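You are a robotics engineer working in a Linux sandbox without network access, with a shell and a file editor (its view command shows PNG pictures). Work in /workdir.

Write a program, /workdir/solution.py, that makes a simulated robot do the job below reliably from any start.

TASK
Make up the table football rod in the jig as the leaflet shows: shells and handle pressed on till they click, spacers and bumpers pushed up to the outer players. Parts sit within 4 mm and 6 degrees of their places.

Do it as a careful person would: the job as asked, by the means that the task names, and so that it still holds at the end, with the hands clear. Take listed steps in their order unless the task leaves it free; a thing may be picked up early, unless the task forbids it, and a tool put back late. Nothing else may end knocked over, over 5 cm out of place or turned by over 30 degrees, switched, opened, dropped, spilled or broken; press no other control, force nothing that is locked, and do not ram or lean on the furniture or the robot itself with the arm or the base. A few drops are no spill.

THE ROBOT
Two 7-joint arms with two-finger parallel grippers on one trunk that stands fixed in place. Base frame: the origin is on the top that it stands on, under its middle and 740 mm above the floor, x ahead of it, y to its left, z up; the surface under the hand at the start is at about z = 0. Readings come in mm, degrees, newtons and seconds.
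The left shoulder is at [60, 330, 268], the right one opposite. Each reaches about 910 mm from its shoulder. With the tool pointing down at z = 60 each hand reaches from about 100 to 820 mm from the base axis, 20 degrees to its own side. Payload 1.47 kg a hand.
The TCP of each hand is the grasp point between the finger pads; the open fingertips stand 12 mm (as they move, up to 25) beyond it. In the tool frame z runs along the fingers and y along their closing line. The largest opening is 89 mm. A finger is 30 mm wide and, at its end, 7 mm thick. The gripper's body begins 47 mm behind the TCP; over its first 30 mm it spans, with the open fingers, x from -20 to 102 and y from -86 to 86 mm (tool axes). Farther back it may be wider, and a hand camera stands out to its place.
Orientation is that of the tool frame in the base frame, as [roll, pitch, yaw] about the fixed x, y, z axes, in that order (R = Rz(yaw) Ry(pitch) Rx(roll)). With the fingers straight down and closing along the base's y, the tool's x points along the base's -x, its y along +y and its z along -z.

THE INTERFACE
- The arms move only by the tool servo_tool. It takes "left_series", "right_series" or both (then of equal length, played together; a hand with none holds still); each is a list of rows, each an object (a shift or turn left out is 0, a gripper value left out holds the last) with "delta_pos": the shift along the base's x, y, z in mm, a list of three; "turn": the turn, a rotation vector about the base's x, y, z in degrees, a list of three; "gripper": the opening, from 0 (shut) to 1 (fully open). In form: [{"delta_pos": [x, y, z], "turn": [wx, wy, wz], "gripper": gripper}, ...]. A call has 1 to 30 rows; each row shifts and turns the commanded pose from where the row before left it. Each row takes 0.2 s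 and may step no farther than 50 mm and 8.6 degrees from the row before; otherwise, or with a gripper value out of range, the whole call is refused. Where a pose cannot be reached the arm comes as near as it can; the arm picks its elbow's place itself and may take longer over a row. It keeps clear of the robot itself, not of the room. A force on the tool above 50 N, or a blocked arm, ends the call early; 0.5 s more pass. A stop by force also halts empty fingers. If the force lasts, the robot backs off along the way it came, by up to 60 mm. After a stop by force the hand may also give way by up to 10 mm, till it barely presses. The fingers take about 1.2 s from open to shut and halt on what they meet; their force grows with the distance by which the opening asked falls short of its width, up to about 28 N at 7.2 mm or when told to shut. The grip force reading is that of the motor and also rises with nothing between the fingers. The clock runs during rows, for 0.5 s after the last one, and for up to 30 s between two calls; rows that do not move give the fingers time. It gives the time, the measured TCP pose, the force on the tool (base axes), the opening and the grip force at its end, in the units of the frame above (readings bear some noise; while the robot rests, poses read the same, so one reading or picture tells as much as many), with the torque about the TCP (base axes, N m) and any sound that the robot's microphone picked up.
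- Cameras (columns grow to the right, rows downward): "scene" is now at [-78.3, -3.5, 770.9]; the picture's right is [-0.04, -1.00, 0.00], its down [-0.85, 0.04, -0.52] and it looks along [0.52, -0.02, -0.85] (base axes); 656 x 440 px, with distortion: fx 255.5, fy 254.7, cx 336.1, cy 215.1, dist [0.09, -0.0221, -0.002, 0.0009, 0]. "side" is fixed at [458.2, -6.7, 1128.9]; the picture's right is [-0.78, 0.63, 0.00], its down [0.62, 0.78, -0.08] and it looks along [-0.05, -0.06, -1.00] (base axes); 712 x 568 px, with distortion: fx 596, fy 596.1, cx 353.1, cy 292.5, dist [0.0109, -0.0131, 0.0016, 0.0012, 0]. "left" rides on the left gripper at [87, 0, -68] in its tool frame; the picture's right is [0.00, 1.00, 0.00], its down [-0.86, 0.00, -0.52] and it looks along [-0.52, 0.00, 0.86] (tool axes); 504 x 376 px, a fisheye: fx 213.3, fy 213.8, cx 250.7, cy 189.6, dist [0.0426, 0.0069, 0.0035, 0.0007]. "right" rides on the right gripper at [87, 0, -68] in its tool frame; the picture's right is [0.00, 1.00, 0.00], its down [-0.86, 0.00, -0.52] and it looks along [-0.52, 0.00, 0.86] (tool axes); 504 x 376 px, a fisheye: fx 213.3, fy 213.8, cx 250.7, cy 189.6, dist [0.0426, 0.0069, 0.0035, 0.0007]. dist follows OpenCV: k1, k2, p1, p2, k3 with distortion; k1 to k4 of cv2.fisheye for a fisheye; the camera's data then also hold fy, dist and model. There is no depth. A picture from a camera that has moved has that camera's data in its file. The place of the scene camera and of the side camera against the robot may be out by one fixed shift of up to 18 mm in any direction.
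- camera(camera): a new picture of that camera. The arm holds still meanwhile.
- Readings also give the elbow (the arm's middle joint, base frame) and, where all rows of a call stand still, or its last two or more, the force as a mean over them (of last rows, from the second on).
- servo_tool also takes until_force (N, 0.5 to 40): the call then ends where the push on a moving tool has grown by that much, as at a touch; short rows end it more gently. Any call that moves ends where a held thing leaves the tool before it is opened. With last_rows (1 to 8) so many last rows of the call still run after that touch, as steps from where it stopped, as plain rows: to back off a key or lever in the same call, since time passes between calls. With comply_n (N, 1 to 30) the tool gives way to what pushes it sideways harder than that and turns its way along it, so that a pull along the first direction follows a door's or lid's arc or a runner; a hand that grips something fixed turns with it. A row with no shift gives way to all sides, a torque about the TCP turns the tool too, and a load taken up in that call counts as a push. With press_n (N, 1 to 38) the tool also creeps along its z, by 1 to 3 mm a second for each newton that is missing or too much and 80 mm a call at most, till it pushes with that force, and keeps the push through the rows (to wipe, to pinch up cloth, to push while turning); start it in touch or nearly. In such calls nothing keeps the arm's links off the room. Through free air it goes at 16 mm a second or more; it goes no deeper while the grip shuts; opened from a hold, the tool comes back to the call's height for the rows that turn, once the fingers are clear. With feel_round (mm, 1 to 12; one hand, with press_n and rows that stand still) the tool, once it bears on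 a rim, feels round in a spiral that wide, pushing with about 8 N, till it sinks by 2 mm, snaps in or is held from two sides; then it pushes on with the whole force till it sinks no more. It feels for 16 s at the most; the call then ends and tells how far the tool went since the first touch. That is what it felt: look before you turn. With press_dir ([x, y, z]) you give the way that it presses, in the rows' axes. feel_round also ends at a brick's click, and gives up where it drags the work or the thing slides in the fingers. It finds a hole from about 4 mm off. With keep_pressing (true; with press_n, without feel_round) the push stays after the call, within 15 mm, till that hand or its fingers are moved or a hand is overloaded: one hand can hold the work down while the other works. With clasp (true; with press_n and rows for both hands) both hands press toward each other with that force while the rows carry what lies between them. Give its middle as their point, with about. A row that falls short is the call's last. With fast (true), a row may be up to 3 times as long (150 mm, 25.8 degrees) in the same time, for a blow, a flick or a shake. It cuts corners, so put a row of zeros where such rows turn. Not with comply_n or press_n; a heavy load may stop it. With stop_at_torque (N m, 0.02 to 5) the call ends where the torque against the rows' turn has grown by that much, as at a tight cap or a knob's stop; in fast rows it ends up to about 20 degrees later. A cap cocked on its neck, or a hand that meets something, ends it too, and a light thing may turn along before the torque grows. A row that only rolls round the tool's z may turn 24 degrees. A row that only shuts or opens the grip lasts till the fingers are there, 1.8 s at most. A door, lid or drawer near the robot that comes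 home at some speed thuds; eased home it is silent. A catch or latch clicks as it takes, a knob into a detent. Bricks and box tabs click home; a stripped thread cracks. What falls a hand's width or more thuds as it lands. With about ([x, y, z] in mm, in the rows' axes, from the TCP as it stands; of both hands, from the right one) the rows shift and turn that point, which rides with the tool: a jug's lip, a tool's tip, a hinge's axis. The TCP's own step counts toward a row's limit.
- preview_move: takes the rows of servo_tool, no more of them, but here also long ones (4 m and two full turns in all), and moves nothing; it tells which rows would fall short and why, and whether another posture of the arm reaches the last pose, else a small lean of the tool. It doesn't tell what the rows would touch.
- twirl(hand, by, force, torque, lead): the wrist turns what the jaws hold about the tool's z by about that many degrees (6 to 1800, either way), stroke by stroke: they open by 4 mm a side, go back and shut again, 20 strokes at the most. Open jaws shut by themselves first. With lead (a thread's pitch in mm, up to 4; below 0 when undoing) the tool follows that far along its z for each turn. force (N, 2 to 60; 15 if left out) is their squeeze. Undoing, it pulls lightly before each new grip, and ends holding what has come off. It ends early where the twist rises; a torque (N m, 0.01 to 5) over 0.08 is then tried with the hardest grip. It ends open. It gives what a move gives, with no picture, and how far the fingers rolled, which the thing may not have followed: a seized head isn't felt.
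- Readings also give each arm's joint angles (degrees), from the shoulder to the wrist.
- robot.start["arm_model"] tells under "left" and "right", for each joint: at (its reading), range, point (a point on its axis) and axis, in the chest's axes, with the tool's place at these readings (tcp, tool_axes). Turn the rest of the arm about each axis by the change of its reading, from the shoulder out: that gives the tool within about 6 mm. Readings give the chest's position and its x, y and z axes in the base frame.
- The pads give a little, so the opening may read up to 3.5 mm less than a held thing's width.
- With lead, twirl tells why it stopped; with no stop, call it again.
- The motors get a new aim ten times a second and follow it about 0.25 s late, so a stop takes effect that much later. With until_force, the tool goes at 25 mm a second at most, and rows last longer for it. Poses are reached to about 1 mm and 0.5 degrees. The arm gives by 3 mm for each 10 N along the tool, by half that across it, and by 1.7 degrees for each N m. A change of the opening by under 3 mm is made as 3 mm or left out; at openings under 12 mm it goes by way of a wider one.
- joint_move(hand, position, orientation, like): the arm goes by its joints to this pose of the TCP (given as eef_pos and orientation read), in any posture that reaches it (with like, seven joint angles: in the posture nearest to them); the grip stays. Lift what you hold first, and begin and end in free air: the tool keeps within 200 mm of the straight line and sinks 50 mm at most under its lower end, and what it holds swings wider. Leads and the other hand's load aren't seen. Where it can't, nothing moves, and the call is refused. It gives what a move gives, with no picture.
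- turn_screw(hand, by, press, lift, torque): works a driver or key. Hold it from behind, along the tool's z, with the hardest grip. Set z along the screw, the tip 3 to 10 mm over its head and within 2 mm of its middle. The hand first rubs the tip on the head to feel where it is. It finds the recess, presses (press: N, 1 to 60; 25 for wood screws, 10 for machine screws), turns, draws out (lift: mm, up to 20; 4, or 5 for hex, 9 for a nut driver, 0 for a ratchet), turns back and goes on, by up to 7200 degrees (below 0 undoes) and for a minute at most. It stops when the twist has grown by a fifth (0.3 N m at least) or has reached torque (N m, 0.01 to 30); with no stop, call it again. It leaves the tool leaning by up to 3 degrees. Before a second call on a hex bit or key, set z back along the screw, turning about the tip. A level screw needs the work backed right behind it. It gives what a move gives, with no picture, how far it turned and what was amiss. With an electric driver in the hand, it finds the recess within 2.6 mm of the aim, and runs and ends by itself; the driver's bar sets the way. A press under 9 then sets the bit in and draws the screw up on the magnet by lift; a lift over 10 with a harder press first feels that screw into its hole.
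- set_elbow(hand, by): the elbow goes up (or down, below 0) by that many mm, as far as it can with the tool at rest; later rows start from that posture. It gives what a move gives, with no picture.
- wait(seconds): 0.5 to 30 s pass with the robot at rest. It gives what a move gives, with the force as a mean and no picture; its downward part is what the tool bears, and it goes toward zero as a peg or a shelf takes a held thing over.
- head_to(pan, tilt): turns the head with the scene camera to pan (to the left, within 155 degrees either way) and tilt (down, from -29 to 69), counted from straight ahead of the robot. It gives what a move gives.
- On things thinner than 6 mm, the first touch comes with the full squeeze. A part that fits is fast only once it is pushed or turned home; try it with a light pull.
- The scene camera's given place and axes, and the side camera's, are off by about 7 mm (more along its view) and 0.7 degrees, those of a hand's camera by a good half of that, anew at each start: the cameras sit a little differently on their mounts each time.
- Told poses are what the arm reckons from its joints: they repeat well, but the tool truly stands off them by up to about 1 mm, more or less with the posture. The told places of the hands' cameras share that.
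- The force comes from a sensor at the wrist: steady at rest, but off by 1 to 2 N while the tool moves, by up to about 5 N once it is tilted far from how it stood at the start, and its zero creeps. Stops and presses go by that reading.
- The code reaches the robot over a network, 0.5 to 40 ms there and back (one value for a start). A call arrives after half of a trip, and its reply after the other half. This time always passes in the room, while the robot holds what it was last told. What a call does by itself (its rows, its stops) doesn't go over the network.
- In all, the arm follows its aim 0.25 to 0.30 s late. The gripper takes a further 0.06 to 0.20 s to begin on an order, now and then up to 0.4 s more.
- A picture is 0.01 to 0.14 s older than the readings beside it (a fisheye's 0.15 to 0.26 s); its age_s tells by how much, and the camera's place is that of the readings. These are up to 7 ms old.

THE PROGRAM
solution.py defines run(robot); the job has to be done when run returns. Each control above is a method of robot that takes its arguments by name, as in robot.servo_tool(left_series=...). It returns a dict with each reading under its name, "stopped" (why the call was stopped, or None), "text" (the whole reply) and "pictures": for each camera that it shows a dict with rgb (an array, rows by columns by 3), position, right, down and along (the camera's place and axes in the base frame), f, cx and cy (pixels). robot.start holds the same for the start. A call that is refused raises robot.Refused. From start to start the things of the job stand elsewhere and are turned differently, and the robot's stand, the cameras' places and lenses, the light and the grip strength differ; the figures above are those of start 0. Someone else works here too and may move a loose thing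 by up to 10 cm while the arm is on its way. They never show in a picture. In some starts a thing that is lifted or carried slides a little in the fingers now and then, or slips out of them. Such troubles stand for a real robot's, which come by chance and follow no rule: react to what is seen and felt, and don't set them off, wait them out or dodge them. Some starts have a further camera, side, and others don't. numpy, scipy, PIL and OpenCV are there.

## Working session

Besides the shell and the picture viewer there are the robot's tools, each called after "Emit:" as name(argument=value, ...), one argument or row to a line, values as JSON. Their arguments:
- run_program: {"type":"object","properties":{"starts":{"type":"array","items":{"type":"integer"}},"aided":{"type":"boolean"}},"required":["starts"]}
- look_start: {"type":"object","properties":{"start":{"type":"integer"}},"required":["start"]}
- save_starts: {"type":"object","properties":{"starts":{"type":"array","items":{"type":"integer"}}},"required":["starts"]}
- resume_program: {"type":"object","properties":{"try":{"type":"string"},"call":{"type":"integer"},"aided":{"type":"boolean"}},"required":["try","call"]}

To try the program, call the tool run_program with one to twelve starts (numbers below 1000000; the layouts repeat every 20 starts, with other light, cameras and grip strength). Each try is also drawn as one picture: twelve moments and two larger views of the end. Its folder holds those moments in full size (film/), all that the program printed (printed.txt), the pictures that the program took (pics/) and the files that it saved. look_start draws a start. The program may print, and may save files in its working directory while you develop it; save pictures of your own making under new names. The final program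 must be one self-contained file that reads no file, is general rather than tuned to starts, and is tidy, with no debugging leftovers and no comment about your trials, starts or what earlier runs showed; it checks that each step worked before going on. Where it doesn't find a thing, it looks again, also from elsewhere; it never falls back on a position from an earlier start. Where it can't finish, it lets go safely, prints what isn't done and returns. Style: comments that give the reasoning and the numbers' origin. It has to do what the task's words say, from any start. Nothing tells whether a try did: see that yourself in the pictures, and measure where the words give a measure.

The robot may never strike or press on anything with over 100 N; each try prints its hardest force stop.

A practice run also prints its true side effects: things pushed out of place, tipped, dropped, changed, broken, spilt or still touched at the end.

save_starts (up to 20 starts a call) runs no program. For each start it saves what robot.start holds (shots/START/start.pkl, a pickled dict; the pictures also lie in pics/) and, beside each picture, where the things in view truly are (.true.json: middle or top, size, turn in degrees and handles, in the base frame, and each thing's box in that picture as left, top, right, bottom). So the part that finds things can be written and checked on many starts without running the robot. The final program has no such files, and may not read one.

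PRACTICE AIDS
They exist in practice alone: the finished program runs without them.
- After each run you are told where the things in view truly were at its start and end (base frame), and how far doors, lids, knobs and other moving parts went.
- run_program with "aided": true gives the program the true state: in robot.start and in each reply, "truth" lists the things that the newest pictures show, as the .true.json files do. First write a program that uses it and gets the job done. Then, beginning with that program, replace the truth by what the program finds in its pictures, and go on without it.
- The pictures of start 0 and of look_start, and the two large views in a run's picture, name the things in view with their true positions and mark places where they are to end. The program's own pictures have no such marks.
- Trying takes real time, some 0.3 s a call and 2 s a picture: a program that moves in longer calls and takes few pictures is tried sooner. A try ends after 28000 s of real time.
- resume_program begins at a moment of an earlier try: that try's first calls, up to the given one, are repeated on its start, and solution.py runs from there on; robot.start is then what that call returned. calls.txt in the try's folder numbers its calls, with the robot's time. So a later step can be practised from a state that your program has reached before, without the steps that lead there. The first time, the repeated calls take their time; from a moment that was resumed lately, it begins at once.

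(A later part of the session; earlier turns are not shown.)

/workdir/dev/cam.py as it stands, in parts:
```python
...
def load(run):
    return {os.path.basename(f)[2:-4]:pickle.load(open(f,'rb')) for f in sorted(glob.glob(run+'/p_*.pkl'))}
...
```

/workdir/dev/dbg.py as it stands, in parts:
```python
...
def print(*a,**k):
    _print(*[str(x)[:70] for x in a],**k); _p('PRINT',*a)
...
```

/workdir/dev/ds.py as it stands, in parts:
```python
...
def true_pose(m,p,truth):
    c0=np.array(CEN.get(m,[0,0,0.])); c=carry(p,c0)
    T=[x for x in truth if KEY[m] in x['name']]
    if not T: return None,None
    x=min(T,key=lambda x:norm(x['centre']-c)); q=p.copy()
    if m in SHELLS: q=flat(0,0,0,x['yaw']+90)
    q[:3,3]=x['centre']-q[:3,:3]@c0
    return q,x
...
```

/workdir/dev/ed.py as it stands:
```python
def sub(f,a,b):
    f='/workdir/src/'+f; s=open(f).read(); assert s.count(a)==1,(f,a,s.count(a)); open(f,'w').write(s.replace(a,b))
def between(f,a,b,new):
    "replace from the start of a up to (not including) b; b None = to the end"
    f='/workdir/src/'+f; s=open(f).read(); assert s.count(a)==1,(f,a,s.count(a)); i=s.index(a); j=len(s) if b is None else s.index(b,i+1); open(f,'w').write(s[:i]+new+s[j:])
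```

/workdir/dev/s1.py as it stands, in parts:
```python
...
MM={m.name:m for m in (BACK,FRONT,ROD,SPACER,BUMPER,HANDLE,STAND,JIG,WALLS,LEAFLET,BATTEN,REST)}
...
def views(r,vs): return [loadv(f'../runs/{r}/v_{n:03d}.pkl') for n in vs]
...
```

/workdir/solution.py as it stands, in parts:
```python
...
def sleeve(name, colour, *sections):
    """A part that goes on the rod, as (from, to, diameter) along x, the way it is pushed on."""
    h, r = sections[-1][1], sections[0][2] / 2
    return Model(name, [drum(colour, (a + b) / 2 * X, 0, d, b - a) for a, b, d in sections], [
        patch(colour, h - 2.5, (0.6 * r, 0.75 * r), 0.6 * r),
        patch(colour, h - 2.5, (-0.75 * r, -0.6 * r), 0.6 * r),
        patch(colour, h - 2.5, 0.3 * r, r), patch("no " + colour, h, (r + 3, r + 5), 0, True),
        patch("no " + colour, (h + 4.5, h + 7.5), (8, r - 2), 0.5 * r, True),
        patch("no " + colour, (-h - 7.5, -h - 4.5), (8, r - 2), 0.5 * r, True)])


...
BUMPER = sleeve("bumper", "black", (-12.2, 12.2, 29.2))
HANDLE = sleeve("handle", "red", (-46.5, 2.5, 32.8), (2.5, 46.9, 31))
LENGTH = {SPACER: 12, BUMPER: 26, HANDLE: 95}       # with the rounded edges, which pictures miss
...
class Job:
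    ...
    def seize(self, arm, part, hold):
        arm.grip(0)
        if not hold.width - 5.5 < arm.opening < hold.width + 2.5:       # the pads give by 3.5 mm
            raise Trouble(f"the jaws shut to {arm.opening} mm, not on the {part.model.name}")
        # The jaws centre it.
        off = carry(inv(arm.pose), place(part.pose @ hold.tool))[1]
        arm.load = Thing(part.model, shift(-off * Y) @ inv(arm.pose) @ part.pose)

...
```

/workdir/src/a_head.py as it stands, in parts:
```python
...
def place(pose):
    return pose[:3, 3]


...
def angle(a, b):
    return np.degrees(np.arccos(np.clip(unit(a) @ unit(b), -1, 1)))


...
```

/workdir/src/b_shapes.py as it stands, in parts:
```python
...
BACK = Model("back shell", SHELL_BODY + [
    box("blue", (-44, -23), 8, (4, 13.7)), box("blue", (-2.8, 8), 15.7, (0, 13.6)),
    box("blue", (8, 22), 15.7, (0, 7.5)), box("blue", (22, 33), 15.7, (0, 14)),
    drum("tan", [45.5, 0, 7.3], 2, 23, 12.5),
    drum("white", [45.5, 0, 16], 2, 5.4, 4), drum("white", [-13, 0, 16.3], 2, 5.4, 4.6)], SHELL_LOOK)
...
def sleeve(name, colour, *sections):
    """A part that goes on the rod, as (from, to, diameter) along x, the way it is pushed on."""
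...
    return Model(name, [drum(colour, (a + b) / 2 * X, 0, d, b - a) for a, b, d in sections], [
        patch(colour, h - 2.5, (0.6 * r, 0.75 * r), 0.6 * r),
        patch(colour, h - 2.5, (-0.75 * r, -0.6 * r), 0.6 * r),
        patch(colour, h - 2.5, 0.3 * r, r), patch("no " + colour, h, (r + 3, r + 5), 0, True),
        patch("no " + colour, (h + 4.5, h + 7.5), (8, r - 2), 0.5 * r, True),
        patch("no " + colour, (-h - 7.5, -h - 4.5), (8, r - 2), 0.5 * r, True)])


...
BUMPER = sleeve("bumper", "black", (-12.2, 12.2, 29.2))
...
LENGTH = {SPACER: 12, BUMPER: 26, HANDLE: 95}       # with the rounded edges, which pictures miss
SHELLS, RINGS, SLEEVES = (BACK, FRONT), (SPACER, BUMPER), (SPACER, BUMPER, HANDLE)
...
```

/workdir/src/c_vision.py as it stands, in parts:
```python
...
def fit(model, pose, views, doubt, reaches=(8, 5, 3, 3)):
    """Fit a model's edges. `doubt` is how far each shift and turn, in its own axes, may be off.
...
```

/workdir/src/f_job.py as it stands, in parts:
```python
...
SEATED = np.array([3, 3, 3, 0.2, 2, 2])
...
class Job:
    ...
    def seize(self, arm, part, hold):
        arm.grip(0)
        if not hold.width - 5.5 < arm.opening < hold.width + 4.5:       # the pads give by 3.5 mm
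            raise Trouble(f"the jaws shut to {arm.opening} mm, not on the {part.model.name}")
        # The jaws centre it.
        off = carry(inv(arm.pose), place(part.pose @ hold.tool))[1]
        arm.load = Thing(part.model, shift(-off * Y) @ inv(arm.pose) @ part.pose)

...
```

```bash
cd /workdir/dev && python3 - <<'E'
from ed import *
sub('b_shapes.py','(-46.5, 2.5, 32.8), (2.5, 46.9, 31))','(-47.1, -42, 26), (-42, 2.3, 33.4), (2.3, 47.1, 31.2))')
sub('b_shapes.py','sections[-1][1], sections[0][2] / 2','sections[-1][1], max(d for _, _, d in sections) / 2')
sub('f_job.py','hold.width + 2.5:       #','hold.width + 4.5:       #')
E
cut -c1-420 ../runs/020_start2/printed.txt | head -14; cat > /tmp/q.py <<'E'
import sys; sys.path.insert(0,'/workdir/dev')
from s1 import *
from ds import true_pose
R={}
for r in sorted(glob.glob('../runs/021_*')):
    for who,name,pose,vs,res,share in pickle.load(open(r+'/fits.pkl','rb'))[:45]:
        if who=='inspect':
            V=views(r[8:],vs); m=MM[name]; q,x=true_pose(m,pose,V[0].d['truth']+V[1].d['truth'])
            if x['tilt']>90: continue
            p,sh=fit(m,pose,V,SEATED*(1 if m in SHELLS else [1,1,1,0,.1,.1]),(10,6,3,3))
            a=angle(V[0].eye-place(pose),V[1].eye-place(pose)); e=place(p)-place(q)+[0,0,.5*(m is BACK)]
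            R.setdefault(name,[]).append(np.r_[e,a,sh])
            if abs(e).max()>1.5: print(r[8:],name,vs,e.round(1),round(a),round(sh,2))
for k,a in R.items(): print(k,len(a),np.mean(a,0).round(1),np.std(a,0).round(2),np.min(a,0).round(2))
E
python3 /tmp/q.py
```

```text
0 649.0 [ 208.6 -367.4   51.9] [-0.4 -0.6  0.1] od[205. -75.  38.]/0/t90 bum[ 205. -363.   39.]/180/t90
touch 652.6 [ 210.  -346.1   50.1] [ 0.  -0.3  0.3] od[205. -70.  38.]/0/t90 bum[ 207. -341.   37.]/180/t90
round 665.1 [ 209.8 -289.    49.8] [ 0.  -0.4  0.5] od[205. -70.  38.]/0/t90 bum[ 206. -284.   37.]/180/t90
['stopped', 'text', 'clock', 'chest position', 'chest axes', 'truth', 'pictures'] None
touch 671.5 [ 207.8 -355.7   47.5] [-0.3 -1.3  0.2] od[205. -70.  38.]/0/t90 bum[ 204. -351.   35.]/180/t90
round 687.3 [ 205.8 -308.2   50.3] [-0.1 -0.5  0.1] od[205. -70.  38.]/0/t90 bum[ 203. -304.   37.]/-179/t90 the right tool went since the first touch: [-1.9, 47.2, 1.7]
touch 693.0 [ 205.2 -355.5   53.2] [-0.3 -0.7  0.3] od[205. -70.  38.]/0/t90 bum[ 202. -351.   40.]/-179/t90
round 705.4 [ 205.7 -310.8   50.3] [ 0.3 -0.2  0.7] od[205. -70.  38.]/0/t90 bum[ 203. -306.   37.]/-179/t89 the right tool went since the first touch: [0.2, 44.4, -3.4]
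touch 711.0 [ 210.5 -355.6   52.1] [-0.6 -1.   0. ] od[205. -70.  38.]/0/t90 bum[ 207. -351.   39.]/-177/t89
round 723.3 [ 208.5 -308.1   50.9] [-0.1 -0.7 -0.2] od[205. -70.  38.]/0/t90 bum[ 205. -304.   38.]/-174/t88 the right tool went since the first touch: [-2.5, 47.4, -1.3]
touch 728.9 [ 205.8 -355.4   49.5] [-0.5 -1.6  0.3] od[206. -70.  38.]/0/t90 bum[ 203. -351.   37.]/-175/t88
round 738.5 [ 207.  -311.7   50.5] [-0.7 -0.4  1.2] od[205. -70.  38.]/0/t90 bum[ 204. -307.   37.]/-175/t88 the right tool went since the first touch: [0.9, 43.6, 0.9]
end 741.3 [ 206.5 -360.5   50.1] [-0.2 -0.4  0.5] od[205. -71.  38.]/0/t90 bum[ 203. -356.   37.]/-175/t88
021_start20 rod [38, 39] [-0.8  0.3 -1.7] 56 0.62
021_start24 back shell [27, 28] [-0.9 -1.7  0.8] 54 0.85
021_start37 back shell [35, 36] [-0.1 -0.1  3.1] 32 0.84
021_start37 back shell [59, 60] [-0.5 -0.4  2.1] 32 0.88
021_start37 front shell [67, 68] [-1.1 -0.2  1.9] 55 0.87
021_start37 front shell [71, 72] [0.5 0.4 2. ] 36 0.75
021_start37 front shell [75, 76] [-0.6  1.5  1.7] 56 0.86
back shell 43 [-0.1 -0.   0.3 48.7  0.9] [ 0.45  0.46  0.73 11.95  0.05] [-0.98 -1.67 -1.3  26.06  0.74]
rod 17 [-0.4 -0.2 -0.7 57.5  0.5] [0.46 0.3  0.34 1.06 0.09] [-1.29 -0.56 -1.69 55.88  0.46]
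front shell 30 [ 0.3  0.1  0.4 53.5  0.9] [0.52 0.51 0.6  9.29 0.03] [-1.11 -0.5  -0.68 28.07  0.75]
```

```bash
cd /workdir; ls; wc -l src/*.py; cat mk.sh; cat lg.sh
```

```text
dev
lg.sh
lst.py
mk.sh
pics
runs
shots
solution.py
src
src_v1
start0
tmp
   94 src/a_head.py
  246 src/b_shapes.py
  398 src/c_vision.py
  199 src/d_arm.py
  351 src/e_plan.py
  535 src/f_job.py
 1823 total
#!/bin/bash
cd /workdir; if [ "$1" = final ]; then cat src/*.py > solution.py; else cat src/*.py dev/dbg.py $1 > solution.py; fi; (cd tmp; python3 -c "exec(open('../solution.py').read())")
#!/bin/bash
# lg.sh run [width] -> filtered log (long tap series cut to 2)
sed -E 's/stops so far: [0-9]+, the hardest at [0-9]+ N ?//; s/; the commanded pose is now the measured one//' runs/$1/log.txt | grep -vE '! (servo_tool|joint_move|set_elbow|wait) *$' | sed -E 's/ +/ /g; s/\[ /[/g; s/ \]/]/g; s/-0\. /0 /g; s/([0-9])\.([] ])/\1\2/g; s/^(c[0-9]+) [0-9]+s/\1/; s/ shell//' | awk '/feel (lay|thread)/{n++; if(n>2){last=$0; next}} !/feel (lay|thread)/{if(n>2)print "  ..." n " " last; n=0} {print}' | cut -c1-${2:-150}
```

```bash
cd /workdir; cat src/a_head.py src/b_shapes.py
```

```text
"""Make up the table football rod in its jig.

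The leaflet's order: three back shells into the nests (heads away from the robot), the rod into
their grooves (collars astride the middle player, long end to the right), three front shells
pressed on, two spacers, two bumpers, the handle.

Everything is found with the two hand cameras, whose mounts are first calibrated on the jig's
screws. Lengths are in mm, angles in degrees, forces in N; a pose is a 4 x 4 matrix.
"""
from collections import namedtuple
from copy import copy
from functools import cached_property, lru_cache, partial
from itertools import islice, product
from typing import NamedTuple

import cv2
import numpy as np
from scipy.ndimage import gaussian_filter
from scipy.optimize import linear_sum_assignment
from scipy.spatial.transform import Rotation

X, Y, Z = np.eye(3)
norm, inv = np.linalg.norm, np.linalg.inv


class Trouble(Exception):
    """A step went otherwise than planned; it may be tried again after a new look."""


# ------------------------------------------------------------------------------------ poses

def shift(v):
    pose = np.eye(4)
    pose[:3, 3] = v
    return pose


def turn(v):
    pose = np.eye(4)
    pose[:3, :3] = cv2.Rodrigues(np.radians(np.asarray(v, float)))[0]
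    return pose


def nudged(pose, by):
    """A pose after a shift and a turn, six numbers, in its own axes."""
    return pose @ shift(by[:3]) @ turn(by[3:])


def place(pose):
    return pose[:3, 3]


def carry(pose, points):
    """Points given in the pose's own frame, in the frame around it."""
    return np.asarray(points, float) @ pose[:3, :3].T + pose[:3, 3]


def turn_between(a, b):
    """The rotation vector, in base axes, that takes pose a to pose b."""
    return Rotation.from_matrix(b[:3, :3] @ a[:3, :3].T).as_rotvec(degrees=True)


def near(a, b, mm, degrees):
    return norm(place(a) - place(b)) <= mm and norm(turn_between(a, b)) <= degrees


def unit(v):
    return v / (norm(v, axis=-1, keepdims=True) + 1e-12)


def bearing(v):
    return np.degrees(np.arctan2(v[1], v[0]))


def angle(a, b):
    return np.degrees(np.arccos(np.clip(unit(a) @ unit(b), -1, 1)))


def wrap(a):
    return (a + 180) % 360 - 180


def flat(x, y, z, yaw):
    return shift([x, y, z]) @ turn(yaw * Z)


def tool_pose(at, twist, pitch=0):
    """Fingers down at a point, the camera's side toward the bearing `twist`.

    A positive pitch swings the fingertips toward the camera's side.
    """
    return shift(at) @ turn(twist * Z) @ turn(180 * X) @ turn(pitch * Y)


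# ----------------------------------------------------------------------------------- shapes
# The parts' dimensions are measured in rectified close-up pictures and by the jaws' opening.

COLOURS = ["green", "blue", "red", "tan", "brown", "brass", "white", "black"]

Solid = namedtuple("Solid", "colour middle half axis")      # a box, or a cylinder about axis


def span(extent):
    """An extent is (from, to), or one number that stands for as much to either side."""
    return (-extent, extent) if np.isscalar(extent) else extent


def box(colour, x, y, z):
    ends = np.array([span(x), span(y), span(z)], float)
    return Solid(colour, ends.mean(1), abs(ends[:, 1] - ends[:, 0]) / 2, None)


def drum(colour, middle, axis, diameter, length):
    half = np.full(3, diameter / 2)
    half[axis] = length / 2
    return Solid(colour, np.array(middle, float), half, axis)


def lattice(extents, pitch, most=99):
    steps = [np.linspace(a, b, min(most, int(np.ceil(abs(b - a) / pitch)) + 1)) for a, b in extents]
    return np.stack(np.meshgrid(*steps, indexing="ij"), -1).reshape(-1, len(extents))


def skin(solids, pitch):
    """Points spread over the solids' surfaces."""
    clouds = []
    for solid in solids:
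        points = lattice([span(h) for h in solid.half], pitch)
        points = points[(abs(points) > solid.half - 1e-6).any(1)]
        if solid.axis is not None:
            across = np.arange(3) != solid.axis
            over = np.maximum(1, norm(points[:, across], axis=1) / solid.half[across][0])
            points[:, across] /= over[:, None]
        clouds.append(points + solid.middle)
    return np.vstack(clouds)


def distance(solids, points):
    """How far each point is from the nearest solid; below zero inside it."""
    least = np.full(len(points), np.inf)
    for solid in solids:
        off = abs(points - solid.middle)
        out = off - solid.half
        if solid.axis is not None:
            across = np.arange(3) != solid.axis
            out = np.c_[out[:, solid.axis], norm(off[:, across], axis=1) - solid.half[across][0]]
        least = np.minimum(least, norm(np.maximum(out, 0), axis=1) + np.minimum(out.max(1), 0))
    return least


def cast(solids, eye, rays):
    """For each ray, the index of the first solid that it meets (-1 for none) and how far."""
    depths = []
    rays = np.where(abs(rays) < 1e-9, 1e-9, rays)
    for solid in solids:
        start = eye - solid.middle
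        a, b = (-solid.half - start) / rays, (solid.half - start) / rays
        enter, leave = np.minimum(a, b).max(-1), np.maximum(a, b).min(-1)
        if solid.axis is not None:
            across = np.arange(3) != solid.axis
            s, r = start[across], rays[..., across]
            square = (r * r).sum(-1)
            nearest = -(r @ s) / square
            chord = nearest ** 2 - (s @ s - solid.half[across][0] ** 2) / square
            chord = np.sqrt(np.maximum(chord, 0))
            enter, leave = np.maximum(enter, nearest - chord), np.minimum(leave, nearest + chord)
        depths.append(np.where((enter < leave) & (enter > 0), enter, np.inf))
    depth = np.min(depths, 0)
    return np.where(np.isfinite(depth), np.argmin(depths, 0), -1), depth


def outline(solid, eye):
    """Points, about 2 mm apart, on a solid's edges and silhouette, and the lines' directions."""
    axes, lines, points, directions = np.eye(3), [], [], []
    if solid.axis is None:
        for i, s, t in product(range(3), (-1, 1), (-1, 1)):
            lines.append((i, (s * axes[i - 1] + t * axes[i - 2]) * solid.half))
    else:
        i, radius = solid.axis, solid.half[solid.axis - 1]
        to_eye = (eye - solid.middle) * (1 - axes[i])
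        cosine = min(1, radius / (norm(to_eye) + 1e-9))
        aside = np.cross(axes[i], unit(to_eye)) * np.sqrt(1 - cosine ** 2)
        a = np.linspace(0, 2 * np.pi, int(np.pi * radius), endpoint=False)[:, None]
        spokes = np.cos(a) * axes[i - 1] + np.sin(a) * axes[i - 2]
        for s in (-1, 1):
            lines.append((i, radius * (cosine * unit(to_eye) + s * aside)))
            points.append(radius * spokes + s * solid.half[i] * axes[i])
            directions.append(np.cross(axes[i], spokes))
    for i, offset in lines:
        along = lattice([span(max(0, solid.half[i] - 1.5))], 2, 20)     # corners are rounded
        points.append(offset + along * axes[i])
        directions.append(np.tile(axes[i], (len(along), 1)))
    return np.vstack(points) + solid.middle, np.vstack(directions)


def patch(colour, x, y, z, mirrored=False, pitch=5):
    """A level rectangle where a colour is to be seen or, with 'no ' before its name, not."""
    points = lattice([span(x), span(y), (z, z)], pitch, 6)
    return colour, np.vstack([points, points * [1, -1, 1]]) if mirrored else points


class Model:
    """A kind of thing: its solids, and the patches of colour by which it is found."""

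    def __init__(self, name, solids, patches=()):
        self.name, self.solids = name, solids
        corners = [s.middle + side * s.half for s in solids for side in (-1, 1)]
        self.half = np.ptp(corners, axis=0) / 2
        self.middle = np.min(corners, axis=0) + self.half
        self.paint = np.array([COLOURS.index(s.colour) if s.colour else -1 for s in solids])
        if patches:
            self.probes = np.vstack([points for _, points in patches])
            counts = [len(points) for _, points in patches]
            self.colour = np.repeat([COLOURS.index(c.split()[-1]) for c, _ in patches], counts)
            self.absent = np.repeat([c.startswith("no ") for c, _ in patches], counts)
            self.weight = np.repeat(1 / np.array(counts), counts) / len(counts)

    @cached_property
    def skin(self):
        return skin(self.solids, 6)

    @cached_property
    def facets(self):
        """Points of the coloured outer surface, with their normals and colours."""
        points = skin([s for s in self.solids if s.colour], 2 + self.half[0] ** 0.25)
        points = points[distance(self.solids, points) > -0.1]
        slopes = np.transpose([distance(self.solids, points + e) - distance(self.solids, points - e)
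                               for e in np.eye(3) / 2])
        outer = norm(slopes, axis=1) > 0.4          # not where two solids abut
        owner = np.argmin([distance([s], points) for s in self.solids], 0)
        return points[outer], unit(slopes[outer]), self.paint[owner[outer]]


Thing = namedtuple("Thing", "model pose")

# A shell's x runs from foot to head; z = 0 is its underside as it goes into the jig.
SHELL_THICK = 14
SHELL_BODY = [box("black", (-56.2, -44), 11.7, (0, 13.7)), box("white", (-23, -2.8), 12.9, (0, 13.6))]
SHELL_LOOK = [
    patch("blue", (0, 12), 12, 14), patch("blue", (28, 31), 12, 14),
    patch("white", (-20, -6), 9, 14), patch("blue", (-39, -27), 5, 12),
    patch("tan", (39, 52), 6, 14), patch("black", (-54, -47), 8, 14),
    patch("no blue", (-40, 30), (22, 22), 7, True)]
BACK = Model("back shell", SHELL_BODY + [
    box("blue", (-44, -23), 8, (4, 13.7)), box("blue", (-2.8, 8), 15.7, (0, 13.6)),
    box("blue", (8, 22), 15.7, (0, 7.5)), box("blue", (22, 33), 15.7, (0, 14)),
    drum("tan", [45.5, 0, 7.3], 2, 23, 12.5),
    drum("white", [45.5, 0, 16], 2, 5.4, 4), drum("white", [-13, 0, 16.3], 2, 5.4, 4.6)], SHELL_LOOK)
FRONT = Model("front shell", SHELL_BODY + [
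    box("blue", (-44, -23), 7.8, (0, 10)), box("blue", (-2.8, 33), 15.7, (0, 13.6)),
    drum("tan", [45.7, 0, 6], 2, 23, 10.8), drum("tan", [45.6, 0, 12.7], 2, 18, 2.6),
    box("white", (16.5, 24.2), 13.8, (13.6, 14.4))], SHELL_LOOK)

# The rod's x runs toward its short end, from midway between the collars.
ROD_SHORT, ROD_LONG = 235, 300
ROD = Model("rod", [
    drum(None, [(ROD_SHORT - ROD_LONG) / 2, 0, 0], 0, 14, ROD_SHORT + ROD_LONG),
    drum("brass", [-21.6, 0, 0], 0, 21.2, 6.4), drum("brass", [21.6, 0, 0], 0, 21.2, 6.4)], [
    patch("brass", (-23, -21), 7, 6), patch("brass", (21, 23), 7, 6),
    patch("no brass", (-12, 12), 5, 4),
    patch("no brass", (-23, 23), (15, 15), 0, True),
    patch("white", (35, 225), 2, 4), patch("white", (-290, -35), 2, 4),
    patch("no green", (130, 228), 3, 0), patch("no green", (-293, -195), 3, 0),
    patch("green", (180, 240), (13, 13), 0, True), patch("green", (-305, -200), (13, 13), 0, True)])


def sleeve(name, colour, *sections):
    """A part that goes on the rod, as (from, to, diameter) along x, the way it is pushed on."""
    h, r = sections[-1][1], max(d for _, _, d in sections) / 2
    return Model(name, [drum(colour, (a + b) / 2 * X, 0, d, b - a) for a, b, d in sections], [
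        patch(colour, h - 2.5, (0.6 * r, 0.75 * r), 0.6 * r),
        patch(colour, h - 2.5, (-0.75 * r, -0.6 * r), 0.6 * r),
        patch(colour, h - 2.5, 0.3 * r, r), patch("no " + colour, h, (r + 3, r + 5), 0, True),
        patch("no " + colour, (h + 4.5, h + 7.5), (8, r - 2), 0.5 * r, True),
        patch("no " + colour, (-h - 7.5, -h - 4.5), (8, r - 2), 0.5 * r, True)])


SPACER = sleeve("spacer", "white", (-5.5, 5.5, 25))
BUMPER = sleeve("bumper", "black", (-12.2, 12.2, 29.2))
HANDLE = sleeve("handle", "red", (-47.1, -42, 26), (-42, 2.3, 33.4), (2.3, 47.1, 31.2))
LENGTH = {SPACER: 12, BUMPER: 26, HANDLE: 95}       # with the rounded edges, which pictures miss
SHELLS, RINGS, SLEEVES = (BACK, FRONT), (SPACER, BUMPER), (SPACER, BUMPER, HANDLE)

# These look nearly the same when turned over, but for one spot: the pin on the head is greyer
# than what is round it, the stripe lighter, the bore darker. The weights on the log ratios of red,
# green and blue make each spot read about 2.5.
Mark = namedtuple("Mark", "at facing weights turned_over")
SHELL_OVER = shift(SHELL_THICK * Z) @ turn(180 * X)
MARKS = {BACK: Mark([45.5, 0, 17], Z, [-5, 0, 5], SHELL_OVER),
         FRONT: Mark([20.4, 0, 14], Z, [2, 0, 0], SHELL_OVER),
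         HANDLE: Mark([47, 0, 0], X, [-2.5, 0, 0], turn(180 * Z))}

# The jig's x points away from the robot, from the middle of the middle nest.
NESTS = (-150, 0, 150)
NEST_FLOOR, NEST_WALL = 24, 32
ROD_SEAT = flat(15, 0, NEST_FLOOR + SHELL_THICK, 90)
PLAYER_SIDE = 150 + 16                  # the outer players' outer faces
SCREWS = np.array([[x, y, 13.2] for x in (-55, 55) for y in (-75, 75)])
JIG = Model("jig", [box(None, 70, 175, (0, 12))] + [
    box(None, 66, (n - 20.5, n + 20.5), (12, NEST_FLOOR)) for n in NESTS] + [
    box(None, (end * x, end * 66), (n + a, n + b), (12, NEST_WALL)) for n in NESTS for end in (-1, 1)
    for x, a, b in ((36, -20.5, -12.5), (58, -12.5, 12.5), (36, 12.5, 20.5))], [
    patch("tan", 62, (30, 120), 12, True, 25), patch("brown", 60, 15, 26, False, 15),
    patch("brown", 60, (135, 165), 26, True, 15), patch("green", 60, (182, 186), 10, True, 25),
    patch("no tan", (78, 80), 160, 12), patch("green", (-80, -78), 160, 12)])

# The things that are only to be kept clear of have their length along y, like the jig.
GROOVE_FLOOR = 10
BATTEN = Model("batten", [box(None, 22, 190, (0, 12))], [
    patch("brown", (13, 19), (55, 185), 12, True), patch("brown", (-19, -13), (55, 185), 12, True),
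    patch("green", (27, 27), (20, 185), 8, True), patch("green", (-27, -27), (20, 185), 8, True),
    patch("green", 16, (196, 200), 8, True), patch("no white", 3, (60, 90), 12, True)])
REST = Model("rod rest", [box(None, 20, 150, (0, 11)), box(None, 20, (128, 150), (0, 31)),
                          box(None, 20, (-150, -128), (0, 31))], [
    patch("brown", (13, 17), (20, 146), 10, True), patch("brown", (-17, -13), (20, 146), 10, True),
    patch("green", (25, 25), (20, 146), 6, True), patch("green", (-25, -25), (20, 146), 6, True),
    patch("green", 17, (158, 175), 10, True)])
# The leaflet is an A3 sheet that leans back by 28 degrees from its foot, which is at x = 0.
LEAFLET_RISE = np.tan(np.radians(62))
LEAFLET = Model("leaflet", [
    box(None, (z / LEAFLET_RISE, 193), 210, (z, z + 12)) for z in range(0, 264, 12)], [
    patch("white", (3, 3), (20, 200), 3 * LEAFLET_RISE, True),
    patch("no white", (-8, -4), (20, 200), 0, True),
    patch("white", (25, 25), (20, 200), 25 * LEAFLET_RISE, True),
    patch("white", (12, 12), (195, 205), 12 * LEAFLET_RISE, True),
    patch("green", (12, 12), (217, 227), 12 * LEAFLET_RISE, True)])

# The jig is screwed down, so the top's edges, and the walls behind two of them, are in its frame.
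TOP = [box(None, (-325, 522), (-672, 595), 1000)]
WALLS = Model("walls", [box(None, (522, 700), 850, (0, 900)), box(None, 700, (-850, -672), (0, 900))])

# The robot's own feet: the camera pole with its plate, and the two arms' columns with the room
# that preview_move insists on round them.
STAND = Model("stand", [
    drum(None, [60, y, height / 2], 2, diameter, height) for y in (-330, 330)
    for diameter, height in ((170, 90), (148, 320))] + [
    drum(None, [0, 0, 40], 2, 92, 80), box(None, (-40, 68), 27, (80, 104)),
    box(None, 20, 20, (0, 700))])
```

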